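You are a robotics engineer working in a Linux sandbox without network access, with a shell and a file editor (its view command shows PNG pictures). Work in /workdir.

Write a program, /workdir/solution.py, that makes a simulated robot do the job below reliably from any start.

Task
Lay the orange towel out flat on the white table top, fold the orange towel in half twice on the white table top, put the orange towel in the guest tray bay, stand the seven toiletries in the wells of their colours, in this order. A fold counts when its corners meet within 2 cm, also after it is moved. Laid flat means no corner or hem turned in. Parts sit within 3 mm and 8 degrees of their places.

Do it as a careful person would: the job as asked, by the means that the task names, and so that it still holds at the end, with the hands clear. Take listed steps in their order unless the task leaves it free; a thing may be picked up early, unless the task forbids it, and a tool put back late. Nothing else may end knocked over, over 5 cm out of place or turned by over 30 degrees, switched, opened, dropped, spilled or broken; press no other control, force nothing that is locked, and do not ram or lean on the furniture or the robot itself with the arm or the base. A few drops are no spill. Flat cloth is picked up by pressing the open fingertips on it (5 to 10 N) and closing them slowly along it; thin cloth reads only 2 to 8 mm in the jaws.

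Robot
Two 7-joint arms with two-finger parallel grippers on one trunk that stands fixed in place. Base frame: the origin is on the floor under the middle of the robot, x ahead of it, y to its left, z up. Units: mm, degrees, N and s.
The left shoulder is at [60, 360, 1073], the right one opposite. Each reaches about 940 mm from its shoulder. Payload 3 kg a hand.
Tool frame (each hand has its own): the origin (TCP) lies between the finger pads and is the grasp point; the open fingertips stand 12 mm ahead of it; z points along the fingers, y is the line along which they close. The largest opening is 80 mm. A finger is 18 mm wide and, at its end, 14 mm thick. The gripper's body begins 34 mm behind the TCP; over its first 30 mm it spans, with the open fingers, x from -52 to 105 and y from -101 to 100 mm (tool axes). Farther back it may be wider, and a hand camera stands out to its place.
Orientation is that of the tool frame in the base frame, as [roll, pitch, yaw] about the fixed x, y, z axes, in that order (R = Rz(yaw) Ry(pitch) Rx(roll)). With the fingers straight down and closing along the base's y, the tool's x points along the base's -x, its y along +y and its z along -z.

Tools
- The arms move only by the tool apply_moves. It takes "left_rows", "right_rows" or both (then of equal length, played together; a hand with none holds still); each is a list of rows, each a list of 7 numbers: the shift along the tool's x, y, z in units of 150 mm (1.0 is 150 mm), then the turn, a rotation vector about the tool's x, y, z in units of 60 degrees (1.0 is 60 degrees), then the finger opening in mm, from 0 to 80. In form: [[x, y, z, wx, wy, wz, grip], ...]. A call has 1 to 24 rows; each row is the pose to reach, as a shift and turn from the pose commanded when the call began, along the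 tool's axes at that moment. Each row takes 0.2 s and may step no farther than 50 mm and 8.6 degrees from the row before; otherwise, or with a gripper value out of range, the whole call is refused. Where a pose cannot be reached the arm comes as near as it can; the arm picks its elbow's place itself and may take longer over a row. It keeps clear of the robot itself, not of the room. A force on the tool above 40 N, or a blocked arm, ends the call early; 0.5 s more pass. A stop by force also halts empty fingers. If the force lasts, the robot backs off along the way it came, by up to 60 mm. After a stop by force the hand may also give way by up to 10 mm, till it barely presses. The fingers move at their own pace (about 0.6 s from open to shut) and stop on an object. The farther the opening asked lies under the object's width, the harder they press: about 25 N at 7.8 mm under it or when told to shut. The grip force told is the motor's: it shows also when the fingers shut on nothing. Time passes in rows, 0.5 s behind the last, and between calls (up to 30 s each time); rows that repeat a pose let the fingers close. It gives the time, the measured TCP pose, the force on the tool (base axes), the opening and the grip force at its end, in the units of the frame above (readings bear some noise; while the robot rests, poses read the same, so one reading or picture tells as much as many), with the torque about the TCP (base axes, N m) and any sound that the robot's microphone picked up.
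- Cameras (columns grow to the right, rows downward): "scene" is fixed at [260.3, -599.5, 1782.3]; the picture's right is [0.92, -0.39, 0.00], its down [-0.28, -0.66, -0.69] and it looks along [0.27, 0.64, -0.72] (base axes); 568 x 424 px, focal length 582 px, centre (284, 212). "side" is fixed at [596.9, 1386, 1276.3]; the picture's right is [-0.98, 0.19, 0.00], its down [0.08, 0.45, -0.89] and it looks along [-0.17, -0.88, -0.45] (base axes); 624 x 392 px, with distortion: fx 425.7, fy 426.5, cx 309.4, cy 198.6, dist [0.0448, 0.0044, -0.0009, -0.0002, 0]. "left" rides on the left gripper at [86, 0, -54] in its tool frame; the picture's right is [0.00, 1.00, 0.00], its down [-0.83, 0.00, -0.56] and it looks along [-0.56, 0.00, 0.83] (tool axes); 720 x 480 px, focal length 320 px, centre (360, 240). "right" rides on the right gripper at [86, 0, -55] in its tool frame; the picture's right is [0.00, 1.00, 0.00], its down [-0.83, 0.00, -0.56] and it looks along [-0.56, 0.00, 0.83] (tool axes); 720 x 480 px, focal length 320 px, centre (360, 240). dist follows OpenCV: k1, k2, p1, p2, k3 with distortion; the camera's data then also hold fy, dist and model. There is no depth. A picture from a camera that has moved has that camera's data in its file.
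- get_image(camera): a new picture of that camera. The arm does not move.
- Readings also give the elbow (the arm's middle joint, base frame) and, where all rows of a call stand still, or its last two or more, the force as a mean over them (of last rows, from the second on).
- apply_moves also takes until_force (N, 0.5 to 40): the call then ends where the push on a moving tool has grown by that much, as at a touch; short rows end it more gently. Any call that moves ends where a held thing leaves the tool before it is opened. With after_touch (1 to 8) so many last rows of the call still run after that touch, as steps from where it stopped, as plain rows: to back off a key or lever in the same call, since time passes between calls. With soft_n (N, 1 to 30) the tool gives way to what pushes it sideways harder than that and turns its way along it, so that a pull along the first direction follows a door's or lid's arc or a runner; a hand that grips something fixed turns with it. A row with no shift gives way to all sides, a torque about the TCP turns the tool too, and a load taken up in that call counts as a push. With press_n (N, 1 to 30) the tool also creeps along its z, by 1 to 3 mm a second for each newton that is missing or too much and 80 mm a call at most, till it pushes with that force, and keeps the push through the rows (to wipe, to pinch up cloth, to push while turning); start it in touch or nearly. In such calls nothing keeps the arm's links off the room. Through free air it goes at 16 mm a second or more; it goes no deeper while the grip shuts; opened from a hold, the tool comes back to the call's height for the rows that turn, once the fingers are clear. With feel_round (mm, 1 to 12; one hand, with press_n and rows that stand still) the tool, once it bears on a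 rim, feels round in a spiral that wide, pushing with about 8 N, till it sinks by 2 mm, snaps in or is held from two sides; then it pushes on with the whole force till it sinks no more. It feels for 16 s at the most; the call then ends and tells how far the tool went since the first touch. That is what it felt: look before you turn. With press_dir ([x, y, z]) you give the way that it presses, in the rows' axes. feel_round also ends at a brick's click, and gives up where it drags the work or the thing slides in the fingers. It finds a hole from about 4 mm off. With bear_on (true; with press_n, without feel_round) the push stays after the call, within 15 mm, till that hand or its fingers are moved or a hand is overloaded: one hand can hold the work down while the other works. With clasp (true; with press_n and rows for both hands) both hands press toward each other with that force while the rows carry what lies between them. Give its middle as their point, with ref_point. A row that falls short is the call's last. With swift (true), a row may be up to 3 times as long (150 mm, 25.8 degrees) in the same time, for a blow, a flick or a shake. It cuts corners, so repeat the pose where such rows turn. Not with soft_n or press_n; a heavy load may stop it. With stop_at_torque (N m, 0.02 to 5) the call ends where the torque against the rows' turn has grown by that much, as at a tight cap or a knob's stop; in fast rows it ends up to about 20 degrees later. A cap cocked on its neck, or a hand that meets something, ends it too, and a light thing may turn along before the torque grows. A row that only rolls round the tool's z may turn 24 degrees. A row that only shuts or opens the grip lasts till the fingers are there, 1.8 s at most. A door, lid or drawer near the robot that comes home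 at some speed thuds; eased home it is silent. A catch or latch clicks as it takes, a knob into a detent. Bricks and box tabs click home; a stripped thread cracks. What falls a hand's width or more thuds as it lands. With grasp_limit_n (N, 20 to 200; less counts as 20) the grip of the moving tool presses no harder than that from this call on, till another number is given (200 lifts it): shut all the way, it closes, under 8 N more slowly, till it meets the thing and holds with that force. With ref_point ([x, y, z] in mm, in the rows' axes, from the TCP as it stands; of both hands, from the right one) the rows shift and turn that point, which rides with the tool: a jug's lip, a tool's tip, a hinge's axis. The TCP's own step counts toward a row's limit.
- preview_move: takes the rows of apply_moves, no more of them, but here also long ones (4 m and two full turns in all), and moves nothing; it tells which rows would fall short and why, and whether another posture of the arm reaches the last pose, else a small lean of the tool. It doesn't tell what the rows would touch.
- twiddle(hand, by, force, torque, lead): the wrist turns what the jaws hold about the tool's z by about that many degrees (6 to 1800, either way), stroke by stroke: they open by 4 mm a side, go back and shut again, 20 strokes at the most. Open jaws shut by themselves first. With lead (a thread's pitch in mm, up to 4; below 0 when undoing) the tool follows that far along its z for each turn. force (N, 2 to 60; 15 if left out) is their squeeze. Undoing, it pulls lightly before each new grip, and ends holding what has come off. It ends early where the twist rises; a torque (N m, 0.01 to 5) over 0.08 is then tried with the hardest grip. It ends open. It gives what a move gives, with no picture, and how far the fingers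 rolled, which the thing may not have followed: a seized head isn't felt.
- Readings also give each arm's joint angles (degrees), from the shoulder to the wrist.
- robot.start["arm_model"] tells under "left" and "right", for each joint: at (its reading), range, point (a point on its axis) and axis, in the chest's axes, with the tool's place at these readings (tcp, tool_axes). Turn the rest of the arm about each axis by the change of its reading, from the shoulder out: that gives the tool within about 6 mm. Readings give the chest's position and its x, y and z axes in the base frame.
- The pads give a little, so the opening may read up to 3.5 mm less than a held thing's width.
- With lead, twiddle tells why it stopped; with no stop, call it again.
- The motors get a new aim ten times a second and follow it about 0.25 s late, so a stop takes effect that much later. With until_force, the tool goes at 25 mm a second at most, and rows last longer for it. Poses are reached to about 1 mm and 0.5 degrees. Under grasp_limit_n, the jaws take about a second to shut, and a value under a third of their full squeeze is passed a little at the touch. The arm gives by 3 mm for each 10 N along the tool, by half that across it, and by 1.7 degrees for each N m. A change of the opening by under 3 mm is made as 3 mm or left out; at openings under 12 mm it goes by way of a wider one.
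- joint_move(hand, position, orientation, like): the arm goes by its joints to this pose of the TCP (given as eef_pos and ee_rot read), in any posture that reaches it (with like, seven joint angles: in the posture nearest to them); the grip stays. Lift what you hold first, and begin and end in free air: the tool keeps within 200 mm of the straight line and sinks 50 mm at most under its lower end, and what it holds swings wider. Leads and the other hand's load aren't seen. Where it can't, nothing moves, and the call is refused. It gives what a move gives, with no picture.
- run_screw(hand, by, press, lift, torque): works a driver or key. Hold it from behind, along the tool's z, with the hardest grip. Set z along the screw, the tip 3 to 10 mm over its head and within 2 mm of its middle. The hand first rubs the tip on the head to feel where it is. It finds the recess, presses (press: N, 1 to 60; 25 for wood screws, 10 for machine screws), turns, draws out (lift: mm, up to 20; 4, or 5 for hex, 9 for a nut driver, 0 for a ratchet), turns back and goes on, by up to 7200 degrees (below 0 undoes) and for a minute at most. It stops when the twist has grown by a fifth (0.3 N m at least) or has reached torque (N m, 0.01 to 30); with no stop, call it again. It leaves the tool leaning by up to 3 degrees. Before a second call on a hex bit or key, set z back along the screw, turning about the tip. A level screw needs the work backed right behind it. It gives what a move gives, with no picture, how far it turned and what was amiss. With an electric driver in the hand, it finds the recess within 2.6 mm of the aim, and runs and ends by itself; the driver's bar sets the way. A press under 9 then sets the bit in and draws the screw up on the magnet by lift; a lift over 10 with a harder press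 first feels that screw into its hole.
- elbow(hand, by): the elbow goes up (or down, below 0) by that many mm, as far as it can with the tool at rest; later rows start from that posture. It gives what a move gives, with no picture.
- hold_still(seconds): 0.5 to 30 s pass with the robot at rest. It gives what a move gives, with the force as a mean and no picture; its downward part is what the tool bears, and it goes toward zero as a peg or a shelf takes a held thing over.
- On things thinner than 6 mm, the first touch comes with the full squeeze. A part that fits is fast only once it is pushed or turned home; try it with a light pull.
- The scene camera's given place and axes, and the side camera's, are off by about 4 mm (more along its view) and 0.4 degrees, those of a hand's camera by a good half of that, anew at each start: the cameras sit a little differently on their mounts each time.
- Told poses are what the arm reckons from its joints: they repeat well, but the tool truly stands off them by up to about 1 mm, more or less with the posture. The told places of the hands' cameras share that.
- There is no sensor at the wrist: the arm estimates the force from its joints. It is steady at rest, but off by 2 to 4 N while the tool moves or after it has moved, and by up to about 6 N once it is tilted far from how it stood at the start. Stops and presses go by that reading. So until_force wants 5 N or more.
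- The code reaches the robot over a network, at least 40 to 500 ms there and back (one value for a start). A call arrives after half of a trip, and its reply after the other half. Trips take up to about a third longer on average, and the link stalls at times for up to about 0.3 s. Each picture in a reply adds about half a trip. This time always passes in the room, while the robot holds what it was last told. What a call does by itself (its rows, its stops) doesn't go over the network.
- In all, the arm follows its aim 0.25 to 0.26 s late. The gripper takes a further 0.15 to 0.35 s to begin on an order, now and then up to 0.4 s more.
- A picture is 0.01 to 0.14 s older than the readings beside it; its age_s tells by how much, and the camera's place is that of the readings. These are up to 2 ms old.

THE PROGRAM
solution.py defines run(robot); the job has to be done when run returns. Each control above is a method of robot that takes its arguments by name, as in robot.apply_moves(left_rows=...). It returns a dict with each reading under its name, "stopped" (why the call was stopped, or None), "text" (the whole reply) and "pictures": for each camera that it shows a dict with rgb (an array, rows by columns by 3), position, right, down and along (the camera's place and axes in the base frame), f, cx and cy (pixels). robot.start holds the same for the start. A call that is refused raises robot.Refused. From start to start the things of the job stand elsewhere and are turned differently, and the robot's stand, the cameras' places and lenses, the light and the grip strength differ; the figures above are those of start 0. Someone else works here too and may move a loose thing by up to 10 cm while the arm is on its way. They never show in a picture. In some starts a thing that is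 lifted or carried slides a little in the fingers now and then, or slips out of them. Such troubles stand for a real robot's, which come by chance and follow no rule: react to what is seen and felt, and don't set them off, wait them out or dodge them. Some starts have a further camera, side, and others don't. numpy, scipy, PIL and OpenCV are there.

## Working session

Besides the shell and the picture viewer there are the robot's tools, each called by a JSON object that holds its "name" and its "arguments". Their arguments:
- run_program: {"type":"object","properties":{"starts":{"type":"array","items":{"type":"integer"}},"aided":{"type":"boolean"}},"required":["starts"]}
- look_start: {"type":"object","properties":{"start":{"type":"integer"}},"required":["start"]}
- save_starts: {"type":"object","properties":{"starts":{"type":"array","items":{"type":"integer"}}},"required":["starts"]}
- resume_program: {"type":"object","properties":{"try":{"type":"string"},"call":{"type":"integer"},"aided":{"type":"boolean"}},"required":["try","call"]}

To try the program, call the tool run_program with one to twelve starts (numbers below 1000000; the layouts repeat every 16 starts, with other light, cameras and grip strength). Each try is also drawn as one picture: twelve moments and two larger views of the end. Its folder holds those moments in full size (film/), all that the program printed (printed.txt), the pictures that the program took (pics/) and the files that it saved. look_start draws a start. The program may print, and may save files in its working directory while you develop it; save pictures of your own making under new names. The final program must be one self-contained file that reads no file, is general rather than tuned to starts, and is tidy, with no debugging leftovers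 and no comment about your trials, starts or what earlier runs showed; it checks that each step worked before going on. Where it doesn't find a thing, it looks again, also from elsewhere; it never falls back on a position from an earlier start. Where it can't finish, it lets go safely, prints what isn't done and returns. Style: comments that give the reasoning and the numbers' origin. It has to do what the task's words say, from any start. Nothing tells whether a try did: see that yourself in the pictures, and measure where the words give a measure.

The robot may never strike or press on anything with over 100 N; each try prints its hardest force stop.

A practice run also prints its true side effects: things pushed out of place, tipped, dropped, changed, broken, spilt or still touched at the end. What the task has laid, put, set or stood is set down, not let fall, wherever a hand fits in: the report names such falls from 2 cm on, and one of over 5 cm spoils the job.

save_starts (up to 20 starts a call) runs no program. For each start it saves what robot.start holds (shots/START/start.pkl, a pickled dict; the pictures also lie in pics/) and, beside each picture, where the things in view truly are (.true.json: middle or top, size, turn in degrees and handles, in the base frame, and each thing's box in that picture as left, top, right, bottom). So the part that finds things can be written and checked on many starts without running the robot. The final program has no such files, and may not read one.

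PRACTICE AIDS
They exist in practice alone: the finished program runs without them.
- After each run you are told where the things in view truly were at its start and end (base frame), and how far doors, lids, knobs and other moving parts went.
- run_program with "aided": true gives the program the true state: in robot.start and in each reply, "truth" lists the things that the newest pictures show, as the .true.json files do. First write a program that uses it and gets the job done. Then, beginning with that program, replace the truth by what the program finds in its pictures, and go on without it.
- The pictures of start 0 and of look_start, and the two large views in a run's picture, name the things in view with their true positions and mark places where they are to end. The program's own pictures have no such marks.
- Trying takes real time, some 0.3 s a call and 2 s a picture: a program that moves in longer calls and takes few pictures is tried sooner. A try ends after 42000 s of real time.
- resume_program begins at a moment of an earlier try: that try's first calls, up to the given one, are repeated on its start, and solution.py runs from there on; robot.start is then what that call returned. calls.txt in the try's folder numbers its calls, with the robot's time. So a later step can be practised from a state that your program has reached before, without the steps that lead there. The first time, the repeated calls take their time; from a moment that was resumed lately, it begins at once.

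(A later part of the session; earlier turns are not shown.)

View /tmp/v.png

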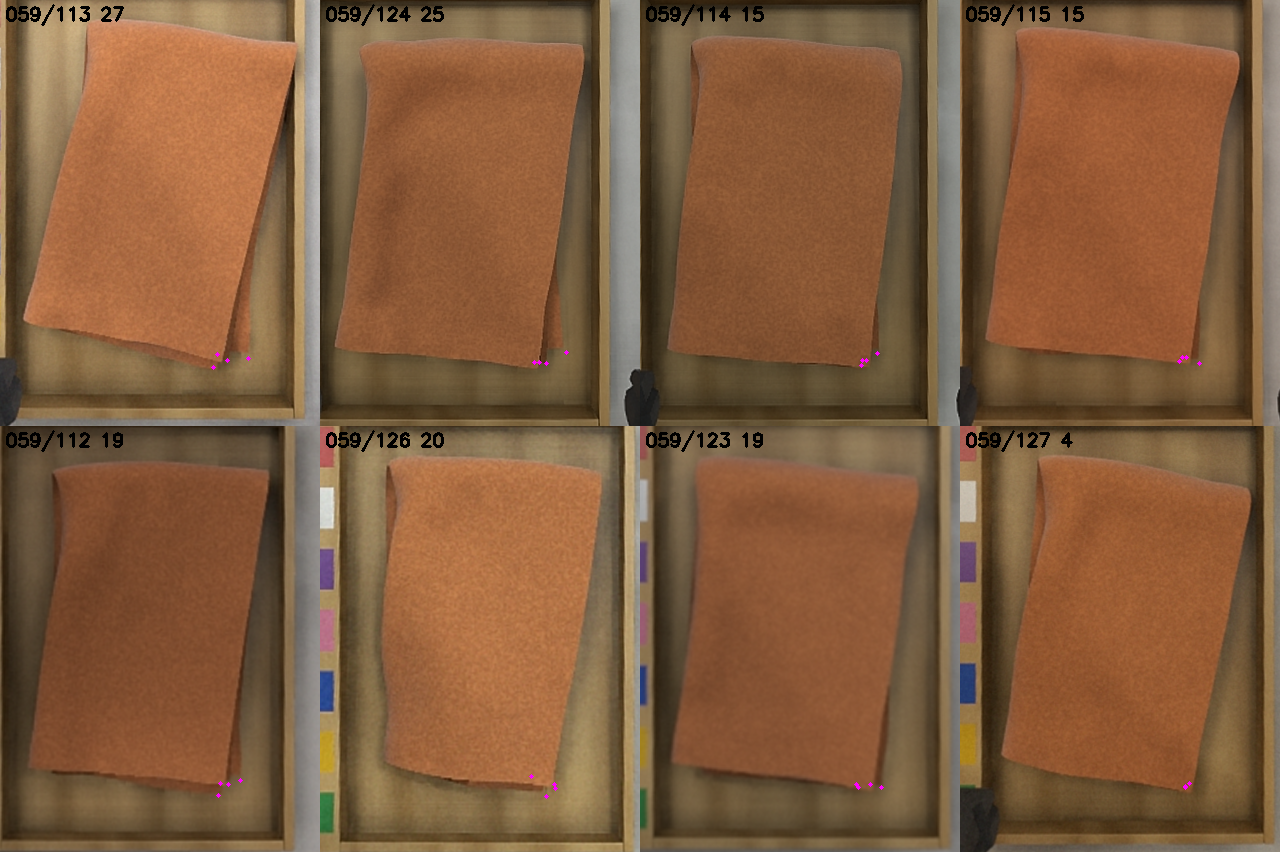

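```bash
cd /workdir && wc -l p/*.py && cat p/a_arms.py
```

```text
   350 p/a_arms.py
   397 p/b_see.py
   196 p/c_room.py
    67 p/d_outline.py
   489 p/e_bottles.py
   534 p/f_towel.py
     8 p/t_bottles.py
    22 p/t_carry.py
    39 p/t_dev.py
    10 p/t_flat.py
    15 p/t_fold2.py
    21 p/t_full.py
    34 p/t_knock.py
     8 p/t_lying.py
    19 p/t_probe.py
    16 p/t_rel.py
    19 p/t_survey.py
    21 p/t_towel.py
  2265 total
"""Lay out and fold the orange towel, put it in the tray's bay, stand the toiletries in their wells.

Lengths are in mm and angles in degrees, in the robot's base frame. Everything is found with the two
hand cameras, and is looked at again just before it is touched, since loose things may be moved.

The robot's sizes and limits come from its description, those of towel, tray and bottles from pictures
of them. A "cost" only ranks the options for a step, so its weights are rough preferences.
"""
import collections
import contextlib
import itertools
import operator

import cv2
import numpy as np
from scipy import ndimage, optimize, sparse, spatial
from scipy.spatial.transform import Rotation

HANDS = ('left', 'right')
SIDE = {'left': 1, 'right': -1}
OTHER = {'left': 'right', 'right': 'left'}
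SHOULDER = {'left': np.array([60., 360, 1073]), 'right': np.array([60., -360, 1073])}
CAMERA = np.array([85.5, 0, -54])   # a hand camera's place in the tool frame
CAMERA_TILT = 34.2                  # angle between its view and the fingers
TIP, FINGER_WIDTH, FINGER_THICKNESS = 12., 18., 14.     # the fingertips stand TIP ahead of the TCP
TABLE = 740.                        # height of the table top, where the fingertips touch it
TRAVEL = TABLE + 150                # the tallest bottle, standing on the tray's rim, is 112 high
WIDTH, LENGTH, LAYER = 295., 477., 3.   # the flat towel's size, as measured in pictures, and its thickness
MOST_ROWS = 24                      # in one call
CHEAPEST = operator.itemgetter(0)       # of options that begin with their cost


class Trouble(Exception):
    """A step went wrong; the caller looks again and retries, or gives up."""


# ---------------------------------------------------------------- geometry

def norm(v):
    return float(np.linalg.norm(v))


def unit(v):
    return np.array(v, float) / max(norm(v), 1e-9)


def bearing(v):
    return np.degrees(np.arctan2(v[1], v[0]))


def heading(angle):
    return np.array([np.cos(np.radians(angle)), np.sin(np.radians(angle))])


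def normal(v):
    """v turned left by a right angle."""
    return np.array([-v[1], v[0]])


def wrap(angle, middle=0.):
    return (angle - middle + 180) % 360 - 180 + middle


# A pose is [x, y, z, yaw, lean_x, lean_y, grip]. At yaw 0 the fingers close along the base's y and the
# camera is on the robot's side. The lean tells where the fingers point, in degrees from straight down.
# Yaw is kept unwrapped, so that interpolating it never winds the wrist through its end stop.

def axes(pose):
    lean = Rotation.from_rotvec([pose[5], -pose[4], 0], degrees=True)
    return (lean * Rotation.from_euler('z', pose[3], degrees=True)).as_matrix() @ np.diag([-1., 1, -1])


def lifted(pose, by, grip=None):
    pose = pose + by * np.eye(7)[2]
    pose[6] = pose[6] if grip is None else grip
    return pose


def pitched(point, yaw, pitch, grip):
    """A pose that leans about the jaws' closing line; the camera sinks with a pitch above 0."""
    return np.array([*point, yaw, *(pitch * heading(yaw)), grip])


def middle_yaw(hand, xy):
    """The yaw at which the last joint (range -209 to 119) is in the middle of its travel."""
    return bearing(np.asarray(xy[:2]) - SHOULDER[hand][:2]) - 45 * SIDE[hand]


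def easy_yaw(hand, xy, yaw, limit=140):
    """This yaw, or the one opposite (the jaws are symmetric) if the wrist would be near its stop."""
    middle = middle_yaw(hand, xy)
    return wrap(yaw if abs(wrap(yaw - middle)) < limit else yaw + 180, middle)


def stretch(hand, pose):
    """Distance from shoulder to wrist, which lies 207 behind the TCP and 88 off the tool's axis."""
    z = axes(pose)[:, 2]
    w = pose[:3] - SHOULDER[hand] - 207 * z
    return norm(w - 88 * unit(w - (w @ z) * z))


def in_reach(hand, pose):
    """Upper arm and forearm span 719 when straight and 241 when the elbow is as shut as the robot lets it go.

    The robot also keeps the wrist some 220 away from the other shoulder.
    """
    return 243 < stretch(hand, pose) < 708 and norm(pose[:3] - 207 * axes(pose)[:, 2] - SHOULDER[OTHER[hand]]) > 240


def least_lean(hand, point):
    """The smallest lean toward or away from the shoulder with which the hand reaches a point."""
    out = unit(point[:2] - SHOULDER[hand][:2])
    for angle in sorted(range(-40, 61, 2), key=abs):
        if 246 < stretch(hand, np.array([*point[:3], 0, *(angle * out), 0])) < 705:     # 3 inside the reach
            break
    return angle * out


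# The hand behind its fingers as (x, y, z) ranges in the tool frame: body, the box on its back, camera, wrist.
# They fill the span that the robot's description gives for the gripper.
HAND_BOXES = [((-32, 32), (-102, 102), (-105, -34)), ((-53, -30), (-40, 40), (-100, -34)),
              ((30, 120), (-24, 24), (-100, -40)), ((-55, 55), (-55, 55), (-270, -100))]
WALL_FITTINGS = 75.     # how far the rail and the hand towel on it stand out from the wall behind the table


def box_corners(box):
    return np.array(list(itertools.product(*box)), float)


def finger_boxes(opening):
    """Tip and shank of both fingers, given like HAND_BOXES."""
    half = opening / 2
    return [((-width, width), sorted((side * (half + inner), side * (half + outer))), along)
            for side in (-1, 1) for width, inner, outer, along in ((10, 0, 15, (-10, 12)), (12, 4, 27, (-34, -6)))]


def hand_corners(pose):
    """The corners of each of the hand's boxes, fingers last."""
    return np.array([box_corners(box) for box in HAND_BOXES + finger_boxes(pose[6])]) @ axes(pose).T + pose[:3]


# ---------------------------------------------------------------- arms

class Arms:
    """Moves the hands through absolute poses and keeps track of what was commanded."""

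    def __init__(self, robot):
        self.robot = robot
        self.reply = robot.hold_still(seconds=.5)
        self.pose = {hand: self.measured(hand) for hand in HANDS}
        for hand in HANDS:
            self.pose[hand][6] = 0 if self.reply[hand + '_gripper_force'] > 10 else min(80, round(self.gap(hand)))
        self.wall = 880.        # its x; till it has been seen, the hands stay well inside their reach
        self.mount = {}         # each hand camera's mounting error, found in its first picture

    @property
    def free_x(self):
        """Up to here an upright hand can turn freely: the camera swings 120 wide, and 35 is left to spare."""
        return self.wall - WALL_FITTINGS - 155

    def wall_room(self, corners):
        """How far the hand's corners are from the wall and from its rail, which is higher than 280."""
        return np.min(self.wall - corners[..., 0] - np.where(corners[..., 2] > TABLE + 280, WALL_FITTINGS, 8))

    def guarded(self, hand, pose):
        """The pose, moved off the wall, and outward if the elbow would have to shut too far for it."""
        pose = pose.copy()
        pose[0] += min(self.wall_room(hand_corners(pose)), 0)
        while stretch(hand, pose) < 243:
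            pose[:2] += 2 * unit(pose[:2] - SHOULDER[hand][:2])
        return pose

    def gap(self, hand):
        return self.reply[hand + '_finger_gap']

    def measured(self, hand):
        """The hand's pose as last read, without the grip."""
        turn = Rotation.from_euler('xyz', self.reply[hand + '_ee_rot'], degrees=True).as_matrix()
        point, z = np.array(self.reply[hand + '_eef_pos']), turn[:, 2]
        lean = unit(z[:2]) * np.degrees(np.arctan2(norm(z[:2]), -z[2]))
        x = Rotation.from_rotvec([-lean[1], lean[0], 0], degrees=True).apply(turn[:, 0])
        return np.array([*point, wrap(bearing(-x), middle_yaw(hand, point)), *lean, 0.])

    def sync(self, hand):
        """Rows are relative, so half a degree of error adds up to millimetres over a long way; this ends that."""
        self.pose[hand][:6] = self.measured(hand)[:6]

    @staticmethod
    def changed(hand, pose, xy=None, z=None, yaw=None, lean=None, grip=None):
        """A copy of the pose with some parts replaced; a moved hand leans as little as it can."""
        pose = pose.copy()
        for where, value in ((slice(0, 2), xy), (2, z), (3, yaw), (slice(4, 6), lean), (6, grip)):
            if value is not None:
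                pose[where] = value
        if lean is None and (xy is not None or z is not None):
            pose[4:6] = least_lean(hand, pose)
        return pose

    def plan(self, ways, step):
        """Cuts the hands' ways into rows of at most `step` mm and 7.8 degrees (the limit is 8.6)."""
        rows, last = [], {hand: self.pose[hand] for hand in ways}
        for marks in zip(*ways.values()):
            goal = {hand: self.changed(hand, last[hand], **mark) if isinstance(mark, dict) else np.array(mark, float)
                    for hand, mark in zip(ways, marks)}
            moves = [goal[hand] - last[hand] for hand in ways]
            count = int(np.ceil(max(max(1, norm(d[:3]) / step, norm(d[3:6]) / 7.8) for d in moves) - 1e-6))
            rows += [{hand: last[hand] + d * (i + 1) / count for hand, d in zip(ways, moves)} for i in range(count)]
            last = goal
        return rows

    def relative(self, hand, pose):
        """A pose as a row of apply_moves: in the tool's axes, and in units of 150 mm and 60 degrees."""
        back = axes(self.pose[hand]).T
        turn = Rotation.from_matrix(back @ axes(pose)).as_rotvec(degrees=True)
        shift = back @ (pose - self.pose[hand])[:3]
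        return [float(v) for v in (*(shift / 150), *(turn / 60), np.clip(pose[6], 0, 80))]

    def move(self, ways, step=45., least_gap=None, **options):
        """Takes each hand along its way, a list of poses or of changes to the pose before.

        Returns why the robot stopped early, or None. A stop that was not asked for raises Trouble.
        With least_gap, the way ends as soon as the fingers are found to have closed past that.
        """
        rows = self.plan(ways, step)
        rows = self.plan({hand: [self.guarded(hand, row[hand]) for row in rows] for hand in ways}, step + 2)
        while rows:
            batch, rows = rows[:MOST_ROWS], rows[MOST_ROWS:]
            try:
                self.reply = self.robot.apply_moves(
                    **{hand + '_rows': [self.relative(hand, row[hand]) for row in batch] for hand in ways}, **options)
            except self.robot.Refused as refusal:
                raise Trouble(f'a move was refused: {refusal}') from refusal
            stopped = self.reply['stopped']
            for hand in ways:
                self.pose[hand] = batch[-1][hand].copy()
                if stopped or 'press_n' in options:
                    self.sync(hand)
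            if least_gap and any(self.gap(hand) < least_gap for hand in ways):
                return 'slipped'
            if not stopped:
                if any(norm((self.measured(hand) - self.pose[hand])[:3]) > 20 for hand in ways):
                    log([l for l in self.reply['text'].split('\n') if 'short' in l])
                    for hand in ways:
                        self.raise_elbow(hand)
                    raise Trouble('the arm fell short of its aim')
                continue
            if 'left the' not in stopped:
                if options.keys() & {'until_force', 'feel_round'}:
                    return stopped
                raise Trouble(f'the arm was stopped: {stopped}')
            # Cloth settling in the jaws is also told as a loss, so finish the way and judge afterwards.
            done = np.argmin([sum(norm((row[h] - self.pose[h])[:6]) + .1 * abs(row[h][6] - self.gap(h)) for h in ways)
                              for row in batch])
            rest = batch[min(done + 1, len(batch) - 1):] + rows
            for hand in ways:
                self.pose[hand][6] = batch[done][hand][6]
            rows = self.plan({hand: [row[hand] for row in rest] for hand in ways}, step)
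        return None

    def can_follow(self, hand, *way):
        """Asks the robot whether the arm gets along this way from its present posture."""
        rows = self.plan({hand: list(way)}, 150)
        some = np.unique(np.linspace(0, len(rows) - 1, MOST_ROWS).round().astype(int))
        try:
            reply = self.robot.preview_move(**{hand + '_rows': [self.relative(hand, rows[i][hand]) for i in some]})
        except self.robot.Refused:
            return False
        log('PREVIEW', reply['text'])
        return 'short by' not in reply['text']

    def go(self, hand, *way, **options):
        return self.move({hand: list(way)}, **options)

    def withdrawn(self, hand):
        """The way up to travel height and back from the wall, without turning."""
        up = self.pose[hand].copy()
        up[2] = max(up[2], TRAVEL)
        back = up.copy()
        back[0] = min(back[0], self.free_x)
        if not in_reach(hand, back):
            back[4:6] = least_lean(hand, back)
        return [up, back]

    def park(self, *hands):
        """Out to the hand's own side, where it hinders neither the other arm nor its view."""
        spots = {hand: np.array([340., 680 * SIDE[hand]]) for hand in hands}
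        ways = {hand: self.withdrawn(hand) + [dict(xy=spot, z=TABLE + 280, yaw=0, grip=80)]
                for hand, spot in spots.items() if norm(self.pose[hand][:2] - spot) > 10}
        for hand in ways:
            self.unwind(hand)
            ways[hand][:2] = self.withdrawn(hand)
        if ways:
            self.move(ways)

    def raise_elbow(self, hand):
        with contextlib.suppress(self.robot.Refused):
            self.reply = self.robot.elbow(hand=hand, by=200)
        self.sync(hand)

    def unwind(self, hand, always=False):
        """Elbow and forearm drift sideways over many moves, toward their stops; this sets them upright again."""
        joints = self.reply[hand + '_joint angles']
        if abs(joints[2]) < 55 and abs(joints[4]) < 85 and not always:
            return
        with contextlib.suppress(Trouble):
            self.go(hand, *self.withdrawn(hand))
            self.go(hand, lifted(self.pose[hand], max(TABLE + 230 - self.pose[hand][2], 0)))
        out = np.clip(bearing(self.pose[hand][:2] - SHOULDER[hand][:2]), -45, 45)
        spot = SHOULDER[hand][:2] + 430 * heading(out)      # mid reach; the joint angles are those of a raised elbow
        try:
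            self.reply = self.robot.joint_move(
                hand=hand, position=[*spot.tolist(), TABLE + 260], orientation=[180, 0, 180],
                like=[float(out), -10, 0, 140, 0, 50, float(out)])
        except self.robot.Refused:
            self.raise_elbow(hand)
        self.sync(hand)

    def make_room(self, hand, xy):
        """Parks the other hand if it is empty and near the place where this one is going."""
        other = OTHER[hand]
        if self.pose[other][6] > 10 and SIDE[other] * (self.pose[other][1] - xy[1]) < 450:
            self.park(other)

    @staticmethod
    def viewpoint(xy, height, pitch=0., yaw=0.):
        """The pose that puts the camera over xy, looking `pitch` away from straight down toward `yaw`."""
        pose = pitched(np.zeros(3), yaw, pitch - CAMERA_TILT, 80)
        pose[:3] = np.array([*xy, TABLE + height]) - axes(pose) @ CAMERA
        return pose

    def picture(self, hand):
        """A new picture; the first one with wide open fingers also tells how the camera is mounted."""
        shot = self.robot.get_image(camera=hand)['pictures'][hand]
        if hand not in self.mount and self.gap(hand) > 79:
            self.mount[hand] = Picture(shot).mount()
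        return Picture(shot, self.gap(hand), self.mount.get(hand, np.zeros(4)))

    def look(self, hand, xy, height, pitch=0., yaw=0.):
        """A picture from over xy, or from as near to that as the arm gets, aimed at the same spot."""
        aim = xy + height * np.tan(np.radians(pitch)) * heading(yaw)
        for back in range(0, 400, 15):
            eye = xy + back * unit(SHOULDER[hand][:2] - xy)
            pose = self.viewpoint(eye, height, np.degrees(np.arctan((aim - eye) @ heading(yaw) / height)), yaw)
            if stretch(hand, pose) < 690 and pose[0] < self.free_x + 30 and self.wall_room(hand_corners(pose)) > 5:
                break
        self.unwind(hand)
        self.make_room(hand, xy)
        self.go(hand, *self.withdrawn(hand), pose, pose)    # the repeated row lets the arm settle
        self.sync(hand)
        return self.picture(hand)
```

```bash
cd /workdir && cat p/f_towel.py
```

```text
# ---------------------------------------------------------------- laying out and folding the towel

LEAST_GAP = 2.3     # one layer reads about 4 between the fingers; under this they hold nothing
FOUR_LAYERS = 10.6  # four layers read 11 to 13, three read 8 to 10
INSET = 22.         # of a pinch from its corner, so that a whole finger's width is on the cloth with some to spare
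HEM_SPAN = LENGTH - 2 * INSET - 3           # between two pinches on a long hem that is straight but not taut
HEM_TURNS = (0, -10, 15, 30, 45, 65, 90)    # of a pinch away from square to its hem, if the wrist needs that

# How an end of the folded towel is scooped up: `offset` from the side that has the towel's own corners, `bite` from
# the end (deep enough for a layer that ends short), the stack's height under a fingertip, and how far both
# fingers are pushed down. The arm gives by 3 for 10 N, the most with which cloth is to be pressed.
Scoop = collections.namedtuple('Scoop', 'layers offset bite step push')
STRIP, PACKET = Scoop(2, 55, 42, 5.5, 3), Scoop(4, 55, 54, 12.5, 3.5)


def directions(corners):
    """Unit vectors along the towel, to the left, and across it, away from the robot."""
    along = unit(corners[2] + corners[3] - corners[0] - corners[1])
    return along, -normal(along)


class Folder:
    """Lays the towel out, folds it and puts it in the bay.

    The heap is opened step by step. Dragged by one corner, the towel becomes a kite, which shows the
    opposite corner or a long hem. Hung from its diagonal and laid down, it always has a long hem on
    top. Hung from a long hem and laid down, it is flat, or will be after a second pass.
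    """

    def __init__(self, room, stocker):
        self.room, self.arms, self.stocker = room, room.arms, stocker
        self.centre = np.array([room.near + 210, room.tray.outline()[:, 1].max() + 310])     # where to look for it
        self.used = []          # places where a pinch failed, or where the fingers last let go

    # ---- looking

    def look(self, hand='left', height=430, layers=1):
        """The outline of the whole towel from straight above; the slight pitch keeps the fingers out of the way."""
        room, outline = self.room, None
        for shift in ((0, 0), (0, 0), (0, 0), (0, -250), (150, 250), (0, -600)):
            spot = self.centre + (0 if outline else np.array(shift))
            hand = hand if spot[1] > -120 else 'right'
            with contextlib.suppress(Trouble):
                outline = Outline(self.arms.look(hand, spot, height, 8), room, TABLE + LAYER * layers)
                self.centre, height = outline.centre, min(height + 50, 520)
                if outline.whole and norm(outline.centre - spot) < 110:
                    break
        if outline is None:
            raise Trouble('the towel was not found')
        # A heap is up to 85 high, and its height goes with how little of the table it covers.
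        room.cloth = raised(outline.points[::401], TABLE + np.clip(24 / (outline.area * layers), 20, 85))
        show(outline)
        return outline

    def find_corners(self, picture, expected, layers=1):
        """Where these corners are in a close picture; None if one of them is missing."""
        outline = Outline(picture, self.room, TABLE + LAYER * layers)
        show(outline, expected)
        points = [corner.point for corner in outline.corners if abs(corner.angle - 90) < 30]
        found = np.array([min(points, key=lambda point: norm(point - place), default=place + 99) for place in expected])
        log('   corner', expected, found - expected)
        return found if np.linalg.norm(found - expected, axis=1).max() < 32 else None

    def confirm(self, picture, expected, layers=1):
        found = self.find_corners(picture, expected, layers)
        if found is None:
            raise Trouble('the towel is not where it was')
        return found

    def find_end(self, picture, end, inward, layers):
        """The two corners of an end of the folded towel, from a close picture.

        The layers seldom end exactly together, so lines are fitted to the outermost of them.
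        """
        outline = Outline(picture, self.room, TABLE + LAYER * layers)
        frame = np.array([unit(end[1] - end[0]), inward])
        u, v = np.linalg.solve(frame.T, (outline.contour - end.mean(0)).T)
        hem = (np.abs(u) < 50) & (np.abs(v) < 35)
        if hem.sum() > 90:
            line = np.polyfit(u[hem], v[hem], 1)
            sides = u[np.abs(v - line[1] - 24) < 16]
            if abs(np.ptp(sides) - WIDTH / 2) < 25:
                found = end.mean(0) + [[u, np.polyval(line, u)] for u in (sides.min(), sides.max())] @ frame
                show(outline, found)
                log('   end', found.round().tolist(), (found - end).round().tolist())
                return found
        raise Trouble('the towel is not where it was')

    @staticmethod
    def rectangle(outline, width, length, slack, skew):
        """The outline's corners, anticlockwise from the near right one, if it is a rectangle of this size.

        A turned-in corner would be blunt or double, and a turned-in hem would make the sides short.
        """
        points = np.array([corner.point for corner in outline.corners
                           if abs(corner.angle - 90) < skew and corner.bend < skew / 4])
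        if len(points) != 4:
            return None
        points = np.roll(points, -np.argmin(points.sum(1)), axis=0)
        sides = np.linalg.norm(np.roll(points, -1, axis=0) - points, axis=1)
        log('   sides', sides, 'area', outline.area)
        spare = outline.area * WIDTH * LENGTH - width * length
        return points if np.abs(sides - [width, length] * 2).max() < slack and abs(spare) < slack * length else None

    # ---- the place of work

    def clear_site(self):
        """Chooses where to lay the towel out: within both arms' reach, and with the fewest bottles to move aside."""
        room = self.room

        def in_the_way(site):
            return [name for name, (foot, _) in room.loose.items() if room.crowds(foot[:2], site)]

        def cost(site):
            far_right = stretch('right', pitched([*site + [WIDTH - 12, INSET], TABLE + 15], 90, 0, 0))
            near_left = stretch('left', pitched([*site + [12, LENGTH - INSET], TABLE + 15], -90, 0, 0))
            return (max(far_right - 695, 0) + 8 * max(262 - near_left, 0) + 30 * len(in_the_way(site))
                    + norm(site - [room.near + 65, room.left - 85 - LENGTH]) / 20)

        room.site = min(grid(room.near + np.arange(35, 200, 10), np.arange(
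            room.tray.outline()[:, 1].max() + 35, room.left - 35 - LENGTH, 10), 0)[..., :2].reshape(-1, 2), key=cost)
        log('site', room.site, in_the_way(room.site))
        for _ in range(6):
            if not in_the_way(room.site):
                return
            try:
                if self.stocker.shift(in_the_way(room.site)):
                    continue
            except Trouble as trouble:
                log('TROUBLE', trouble)
                self.stocker.recover()
            room.scan()

    # ---- pinching

    def pinch_pose(self, hand, corner, hem, inward, turns=(0,)):
        """(cost, pose) for a pinch across the hem that runs from a corner, or turned by one of `turns`.

        One finger lands on the cloth and the other just outside it, where it pushes the hem up. This is
        surer than a pinch on the cloth alone, over which the fingers may slide.
        """
        room, best, opening = self.room, (np.inf, None), 50
        across = normal(hem) * np.sign(normal(hem) @ inward)
        point, obstacles = corner + INSET * hem + (opening / 2 - 13) * across, room.obstacles(cloth=False)
        if point[0] < room.near + 18 or point[1] > room.left - 18:
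            return best
        for turn, pitch in itertools.product(turns, (0, -10, 8, -20, -30, -40)):
            cost = abs(wrap(2 * turn)) / 16 + abs(turn) / 60 + abs(pitch) / 8
            yaw = wrap(bearing(hem) + turn * np.sign(normal(hem) @ inward), middle_yaw(hand, point))
            if cost >= best[0] or abs(yaw - middle_yaw(hand, point)) > 145:
                continue
            pose = pitched([*point, room.floor(point) + .5 + LAYER], yaw, pitch, opening)
            pose[:3] -= TIP * axes(pose)[:, 2] - FINGER_WIDTH / 2 * abs(np.sin(np.radians(pitch))) * UP
            if all(in_reach(hand, lifted(pose, by)) for by in (0, 25)):
                space = room.clearance(pose, obstacles)
                if space > 5:
                    best = min(best, (cost + max(20 - space, 0) / 4, pose), key=CHEAPEST)
        return best

    def corner_pinch(self, hand, corner, turns):
        options = (self.pinch_pose(hand, corner.point, hem, corner.inward, turns) for hem in corner.sides)
        return min(options, key=CHEAPEST)

    def hover(self, poses):
        """Brings the hands over these poses, at travel height."""
        arms, ways = self.arms, {}
        for hand, pose in poses.items():
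            arms.unwind(hand)
            over = lifted(pose, TRAVEL - pose[2])
            over[4:6] = over[4:6] if in_reach(hand, over) else least_lean(hand, over)
            ways[hand] = arms.withdrawn(hand) + [over, over]
        arms.move(ways)
        for hand in poses:
            arms.sync(hand)

    def pinch(self, poses):
        """Presses the fingertips on the cloth and closes them slowly along it, one hand after the other."""
        arms = self.arms
        self.used += [pose[:2] for pose in poses.values()]
        arms.move({hand: [lifted(pose, by) for by in (70, 35, 20, 14)] for hand, pose in poses.items()})
        for hand, pose in poses.items():
            closing = [dict(grip=grip) for grip in (*np.linspace(pose[6], 13, 5)[1:], 0, 0)]
            # The way ends 1 over the bare table, on which pressed fingers would judder.
            if arms.go(hand, lifted(pose, -2.5), step=4, until_force=6) or arms.measured(hand)[2] > pose[2] - 1.4:
                arms.go(hand, {}, {}, {}, press_n=7)
                arms.go(hand, *closing, press_n=7)
            else:       # astride a narrow tip
                arms.go(hand, *closing)
            if arms.gap(hand) < LEAST_GAP:
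                raise Trouble('the fingers missed the towel')

    def check_hold(self, *hands, layers=1):
        if any(self.arms.gap(hand) < LEAST_GAP * layers for hand in hands):
            raise Trouble('the towel slipped from the fingers')

    def let_go(self, *hands, opening=25):
        """Opens a little, so that the fingers don't push the cloth about, and draws them out upward."""
        poses = {hand: self.arms.pose[hand] for hand in hands}
        self.used = [pose[:2] for pose in poses.values()]
        self.arms.move({hand: [lifted(pose, by, opening) for by in (0, 25, 85)] for hand, pose in poses.items()})

    def worn(self, point):
        return any(norm(point - place) < 60 for place in self.used)

    def recover(self):
        """Lets the towel down onto the table if it is still held."""
        arms, used = self.arms, self.used
        holding = [hand for hand in HANDS if arms.pose[hand][6] < 10]
        if holding:
            with contextlib.suppress(Trouble):
                arms.move({hand: [dict(xy=np.minimum(arms.pose[hand][:2], [np.inf, self.room.left - 70]),
                                       z=min(arms.pose[hand][2], TABLE + 45))] for hand in holding}, 30)
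            self.let_go(*holding)
            self.used += used

    # ---- laying out

    def lay(self, span, way):
        """Hangs the towel between both hands and lays it down, away from the robot (way 1) or toward it (-1).

        The free edge touches down at the site's side, and the hands then sink as fast as they advance.
        """
        site = self.room.site
        start, middle = site[0] + WIDTH * (way < 0), min(site[1] + LENGTH / 2, self.room.left - span / 2 - 65)

        def sweep(marks, step):
            self.arms.move({hand: [dict(xy=(start + way * x, middle + SIDE[hand] * span / 2), z=TABLE + z,
                                        yaw=-90 * SIDE[hand]) for x, z in marks] for hand in HANDS}, step)

        # Some 280 of the towel's width hang under the pinches; the first sweep lifts that clear of the table.
        self.arms.move({hand: [dict(z=TABLE + 60)] for hand in HANDS})
        sweep([(120, 190), (-10, 320), (-40, 305)], 45)
        sweep([(-35, 282), (10, 255), (245, 50), (270, 35)], 30)
        self.let_go(*HANDS)
        self.centre = site + [WIDTH / 2, LENGTH / 2]

    def spread(self, outline):
        """Lays the towel out from a long hem, if one can be seen and taken at both ends."""
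        best = np.inf, None, None
        for left, right in itertools.permutations(outline.corners, 2):
            length, along = norm(left.point - right.point), unit(left.point - right.point)
            if not 425 < length < 515 or along[1] < .3:
                continue
            edge, inward, poses = outline.edge(right.point, left.point), left.inward + right.inward, {}
            cost = 40 * (1 - edge) + abs(length - LENGTH) / 8
            for hand, corner in zip(HANDS, (left, right)):
                effort, poses[hand] = self.pinch_pose(hand, corner.point, -SIDE[hand] * along, inward, HEM_TURNS)
                cost += effort + corner.bend + abs(corner.angle - 90) / 10 + 5 * self.worn(corner.point)
            log('   pair', left.point, right.point, 'edge', edge, 'cost', cost)
            if edge > .8 and cost < best[0]:
                best = cost, poses, np.sign(normal(along) @ inward)     # laid the way it lay, the hem falls flat
        _, poses, way = best
        if poses:
            self.hover(poses)
            self.pinch(poses)
            self.lay(min(HEM_SPAN, norm((poses['left'] - poses['right'])[:2]) + 25), way)
        return bool(poses)

    def drag_out(self, outline):
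        """Lifts the towel by the corner that stands out most, and drags it along the table into a kite."""
        arms, room = self.arms, self.room
        options = [(np.inf, None)]
        for corner in outline.corners:
            effort, pose = self.corner_pinch('left', corner, (0, 20, 45, 180))
            cost = 4 * effort + 2 * corner.bend + 40 * self.worn(corner.point) - norm(corner.point - outline.centre)
            options.append((cost, pose))
        pose = min(options, key=CHEAPEST)[1]
        if pose is None:
            raise Trouble('no corner of the towel can be taken')
        self.hover({'left': pose})
        self.pinch({'left': pose})
        # The diagonal is 560 long, so at 560 over the table the tip just hangs clear.
        foot = np.array([room.site[0] + 130, max(room.site[1] - 70, room.tray.outline()[:, 1].max() + 75)])
        head = np.array([room.site[0] + 190, min(foot[1] + 560, room.left - 15)])
        along = unit(head - foot)
        arms.go('left', dict(z=TABLE + 150), dict(xy=foot + 170 * along, z=TABLE + 560, yaw=-90), *[dict(xy=foot)] * 5)
        arms.go('left', dict(xy=foot + 90 * along, z=TABLE + 500), dict(xy=head - 30 * along, z=TABLE + 50),
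                dict(xy=head, z=TABLE + 38))
        self.check_hold('left')
        self.centre = (foot + head) / 2
        return Outline(arms.look('right', foot + 190 * along, 420, 8), room)

    def open_kite(self, kite):
        """The right hand takes the far end of a long hem or of the diagonal, and both lay the towel down again."""
        head, options = self.arms.pose['left'][:2], [(np.inf, None)]
        show(kite)
        for corner in kite.corners:
            length, along = norm(head - corner.point), unit(head - corner.point)
            if length < 410:        # from the pinch, a long hem ends 455 away and the diagonal 530
                continue
            is_hem = (length < 485 and max(side @ along for side in corner.sides) > .95
                      and kite.edge(corner.point, head) > .8)
            if is_hem:
                cost, pose = self.pinch_pose('right', corner.point, along, corner.inward, HEM_TURNS)
                span, way = HEM_SPAN, np.sign(normal(along) @ corner.inward)
            else:
                cost, pose = self.corner_pinch('right', corner, (0, 20, 45))
                cost, span, way = cost + 6 + max(520 - length, 0) / 8, 490, -1
            cost += corner.bend + abs(corner.angle - 90) / 5
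            log('   kite', corner.point, length, is_hem, cost)
            options.append((cost, pose, min(span, length + 5), way))
        _, pose, *how = min(options, key=CHEAPEST)
        if pose is None:
            raise Trouble('the kite shows no second corner')
        self.hover({'right': pose})
        self.pinch({'right': pose})
        self.lay(*how)

    def shake_out(self, outline):
        """Undoes folds: takes the top layer alone, lets the rest fall away from it, and lays it all on the site."""
        arms, site = self.arms, self.room.site
        hand = 'left' if outline.centre[1] > site[1] + 60 else 'right'
        depth = ndimage.distance_transform_edt(outline.mask)[outline.mask]
        spots = outline.points[depth > min(42, depth.max() - 5)][::97]
        # A folded towel has its own corners at its far side, toward the site's right edge.
        for spot in sorted(spots, key=lambda spot: .3 * abs(spot[1] - site[1]) - spot[0] + 100 * self.worn(spot)):
            pose = min((self.pinch_pose(hand, spot - INSET * hem - 12 * normal(hem), hem, normal(hem), (0, 180))
                        for hem in np.eye(2)), key=CHEAPEST)[1]
            if pose is not None:
                break
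        else:
            raise Trouble('the towel cannot be reached')
        self.hover({hand: pose})
        self.pinch({hand: pose})
        start, self.centre = site + [70, 60], site + [140, 170]
        arms.go(hand, dict(z=TABLE + 250), dict(xy=(start[0], pose[1]), z=TABLE + 600, yaw=0), *[dict(xy=start)] * 4)
        self.check_hold(hand)
        arms.go(hand, dict(xy=site + [210, 280], z=TABLE + 50))
        self.let_go(hand)

    def lay_flat(self, folded):
        """Looks and improves till the towel is flat; returns its corners. Passes that gain nothing mean a fold."""
        widest, vain = (1, 2) if folded else (0, 0)       # the most it has covered, and the passes since
        for attempt in range(14):
            try:
                outline = self.look()
                corners = self.rectangle(outline, WIDTH, LENGTH, 12, 13 + attempt / 2)
                if corners is not None and self.near_pinches(corners):
                    log('FLAT', SPY[0].truth.get('orange towel', {}).get('lies_open'))
                    return corners
                widest, vain = (outline.area, 0) if outline.area > widest + .03 else (widest, vain + 1)
                if vain > 2 and outline.area < .7:
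                    self.shake_out(outline)
                    widest = 0
                elif not self.spread(outline):
                    self.open_kite(self.drag_out(outline))
            except Trouble as trouble:
                log('TROUBLE', trouble)
                self.recover()
        raise Trouble('the towel could not be laid flat')

    # ---- folding

    def near_pinches(self, corners):
        """The poses in which the hands take the flat towel's near corners, if it lies well for folding."""
        along, across = directions(corners)
        poses = {hand: self.pinch_pose(hand, corner, -SIDE[hand] * along, across)[1]
                 for hand, corner in zip(HANDS, corners[[3, 0]])}
        if abs(along[0]) < .2 and all(pose is not None for pose in poses.values()):
            return poses
        return None

    def fold_lengthwise(self, corners):
        """Both hands take the near corners over to the far ones. Returns the strip's corners."""
        arms, poses = self.arms, self.near_pinches(corners)
        along, across = directions(corners)
        self.hover(poses)
        for hand, corner in zip(HANDS, corners[[3, 0]]):
            poses[hand][:2] += self.confirm(arms.picture(hand), [corner])[0] - corner
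        self.pinch(poses)
        goals = corners[[2, 1]] - 19 * across       # the pinches draw the towel toward them by this much

        def sweep(marks, step):
            # The hem hangs slack by 8, so that it doesn't spring when let go. This layer will have the shorter way
            # round the second fold, by about 10; setting it 5 to the right shares that between its two ends.
            line = unit(goals[0] - goals[1])
            ends = {hand: goals.mean(0) + ((HEM_SPAN - 8) / 2 * SIDE[hand] - 5) * line for hand in HANDS}
            arms.move({hand: [dict(xy=ends[hand] + short * normal(line), z=TABLE + z, yaw=poses[hand][3])
                              for short, z in marks] for hand in HANDS}, step)
            self.check_hold(*HANDS)

        # The arc stays within the half width, so that the lying half is not pulled along.
        sweep([(270, 45), (200, 110), (140, 130), (140, 130)], 30)
        goals = np.array([self.confirm(arms.picture(hand), [goal])[0] for hand, goal in zip(HANDS, goals)])
        goals[1] += 6 * across                          # measured: the right corner lands 6 shorter than the left
        sweep([(90, 95), (44, 50), (34, 38)], 25)       # the hem falls forward by 34 when it is let go
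        self.let_go(*HANDS)
        self.centre = goals.mean(0) - WIDTH / 4 * across
        return self.folded(self.look(height=380, layers=4), WIDTH / 2, LENGTH)

    @staticmethod
    def folded(outline, width, length):
        """The corners of the box round the folded towel, anticlockwise from the near right one."""
        points = cv2.boxPoints(cv2.minAreaRect(outline.contour.astype(np.float32))).astype(float)
        points = points[np.argsort(wrap(bearing((points - points.mean(0)).T)))]
        sides = np.linalg.norm(points[1:3] - points[:2], axis=1)
        fill = outline.area * WIDTH * LENGTH / sides.prod()
        log('   sides', sides, 'fill', fill)
        # A fold's bulge adds a few millimetres; corners that are 20 apart add that much to the box.
        if np.abs(sides - [width + 8, length + 4]).max() > 22 or fill < .85:
            raise Trouble('a fold went wrong')
        return points

    @staticmethod
    def astride(tip, inward, yaw, opening, step):
        """The pose that has one fingertip at `tip`, on the cloth, and the other one beside it and lower by `step`."""
        lean = np.degrees(np.arcsin(step / (max(opening, 36) + FINGER_THICKNESS)))
        c, s = heading(lean)
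        return np.array([*(tip[:2] - (TIP * s + opening / 2 * c) * inward), tip[2] + TIP * c - opening / 2 * s, yaw,
                         *(lean * inward), opening])

    def scoop(self, hand, end, inward, how):
        """Takes all the layers at an end of the folded towel.

        The inner finger holds the cloth down and stays where it is, so that the layers are not rubbed apart.
        The outer one slides along the table and pushes the hems up.
        """
        arms, opening, narrow = self.arms, how.bite + 16, 5 * how.layers

        def pose(opening):
            tip = end[1] + how.offset * unit(end[0] - end[1]) + how.bite * inward
            yaw = wrap(2 * bearing(normal(inward))) / 2
            return self.astride(raised(tip, TABLE + how.step - how.push), inward, yaw, opening, how.step)

        self.hover({hand: pose(opening)})
        end = self.find_end(arms.picture(hand), end, inward, how.layers + 1)
        arms.go(hand, *[lifted(pose(opening), by + how.push) for by in (73, 38, 18, 10, 6, 4)])     # ever more slowly
        for _ in range(3):      # the finger may catch on the table; the hand then backs off a little and can go on
            with contextlib.suppress(Trouble):
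                gap = min(arms.gap(hand), opening)
                arms.go(hand, *[lifted(pose(gap), by) for by in np.linspace(how.push + 2, 0, 4)],
                        *map(pose, np.arange(gap - 4, narrow, -4)))
                break
        arms.go(hand, *[lifted(pose(narrow), 0, 0)] * 3)
        self.check_hold(hand, layers=how.layers)

    def set_down(self, hand, tip, inward, opening, step):
        """The reverse of scooping: one finger stays on the cloth while the other one lets the hems down."""
        arms, yaw = self.arms, self.arms.pose[hand][3]
        arms.go(hand, lifted(self.astride(tip, inward, yaw, arms.gap(hand), step), 0, 0), step=20)
        grips = np.linspace(arms.gap(hand) + 8, opening, 6)
        arms.go(hand, *[self.astride(tip, inward, yaw, grip, step) for grip in grips])
        self.let_go(hand, opening=opening)

    def fold_across(self, corners):
        """The left hand takes the strip's left end over to its right end. Returns the packet's corners."""
        arms, (along, across) = self.arms, directions(corners)
        self.scoop('left', corners[[3, 2]], -along, STRIP)
        start = arms.pose['left'][:2]
        arms.go('left', dict(xy=start - 15 * along, z=TABLE + 50), dict(xy=start - 105 * along, z=TABLE + 145), step=30)
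        end = self.find_end(arms.look('right', corners[:2].mean(0), 250), corners[:2], along, 3)
        arms.go('right', dict(xy=end[0] - 320 * along, z=TABLE + 250))
        # The towel's own corners are all on the far side, so that is where the ends have to meet.
        # The hems come down about 2 short of where the finger puts them, both ways.
        goal = end[1] - (STRIP.offset - 2) * across + (STRIP.bite - 2) * along
        arc = (185, 175), (75, 115), (8, 50)        # within half the length, so that the lying half stays put
        arms.go('left', *[dict(xy=goal + short * along, z=TABLE + z) for short, z in arc], step=30)
        self.check_hold('left', layers=2)
        self.set_down('left', raised(goal, TABLE + 22), along, STRIP.bite + 16, 3)      # just over four loose layers
        self.centre = end.mean(0) + LENGTH / 4 * along
        return self.folded(self.look('right', 300, 6), WIDTH / 2, LENGTH / 2)

    # ---- the bay

    def carry(self, corners):
        """Takes the packet by its open end, which keeps its corners together, and lays it in the bay."""
        arms, room, inward = self.arms, self.room, directions(corners)[0]
        room.find_tray()
        self.scoop('right', corners[:2], inward, PACKET)
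        here = arms.pose['right'][:2]
        # The packet is 240 long, some 200 of which hang under the fingers.
        arms.go('right', dict(xy=here + 10 * inward, z=TABLE + 60, lean=15 * inward),
                dict(xy=here + 50 * inward, z=TABLE + 140, lean=10 * inward),
                dict(xy=here + 90 * inward, z=TABLE + 260), step=30)
        out = heading(room.tray.angle) * np.sign(heading(room.tray.angle)[0])
        bay = room.tray.point(Tray.BAY) + (WIDTH / 4 - PACKET.offset - 5) * normal(out)
        # The way leads along the table's near side, where no bottles stand.
        arms.go('right', dict(xy=(bay[0] - 100, here[1]), z=TABLE + 270, yaw=bearing(out) + 90),
                dict(xy=bay - 100 * out), step=30)
        # The fold touches down just inside the bay's near end; the hand then sinks about as fast as it advances.
        descent = (-140, 225), (-100, 185), (20, 95), (42, 75)
        arms.go('right', *[dict(xy=bay + x * out, z=TABLE + z) for x, z in descent], step=20)
        whole = arms.gap('right') > FOUR_LAYERS
        # The corners hang some 25 under the fingers; touching down before the hems have unrolled would curl them.
        self.set_down('right', raised(bay + 56 * out, Tray.FLOOR + 58), -out, PACKET.bite + 8, 0)
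        self.centre = bay
        if not whole:
            raise Trouble('a layer slipped from the fingers')
        outline = self.look('right', 300, 7)
        self.folded(outline, LENGTH / 2, WIDTH / 2)
        log('   over rim', (np.abs(room.tray.local(outline.contour) - Tray.BAY) - Tray.BAY_HALF).max(0))
        if np.max(np.abs(room.tray.local(outline.contour) - Tray.BAY) - Tray.BAY_HALF) > 8:
            raise Trouble('the towel lies on the rim of the bay')

    def run(self):
        """A fold can't be mended, so after any mishap the towel is laid out anew."""
        for attempt in range(5):
            try:
                self.look()
                self.clear_site()
                self.carry(self.fold_across(self.fold_lengthwise(self.lay_flat(folded=attempt > 0))))
                self.room.site, self.room.bay_top = None, Tray.FLOOR + 6 * LAYER
                return
            except Trouble as trouble:
                print(f'Starting the towel over, since {trouble}.')
                log('TROUBLE', trouble)
                self.recover()
        raise Trouble('the towel is not lying folded in the bay')


# ---------------------------------------------------------------- the job

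def run(robot):
    room = Room(Arms(robot))
    stocker = Stocker(room)
    try:
        room.survey()
        # The toiletries don't depend on the towel, so they are seen to even if it had to be given up.
        for worker in (Folder(room, stocker), stocker):
            try:
                worker.run()
            except Trouble as trouble:
                print(f'Not done: {trouble}.')
                with contextlib.suppress(Trouble):
                    worker.recover()
    except Trouble as trouble:
        print(f'Nothing is done: {trouble}.')
    if stocker.bottle:      # parking opens the hand, high over the table
        with contextlib.suppress(Trouble):
            stocker.set_down(here=True)
    for hand in HANDS:
        with contextlib.suppress(Trouble):
            room.arms.park(hand)
```

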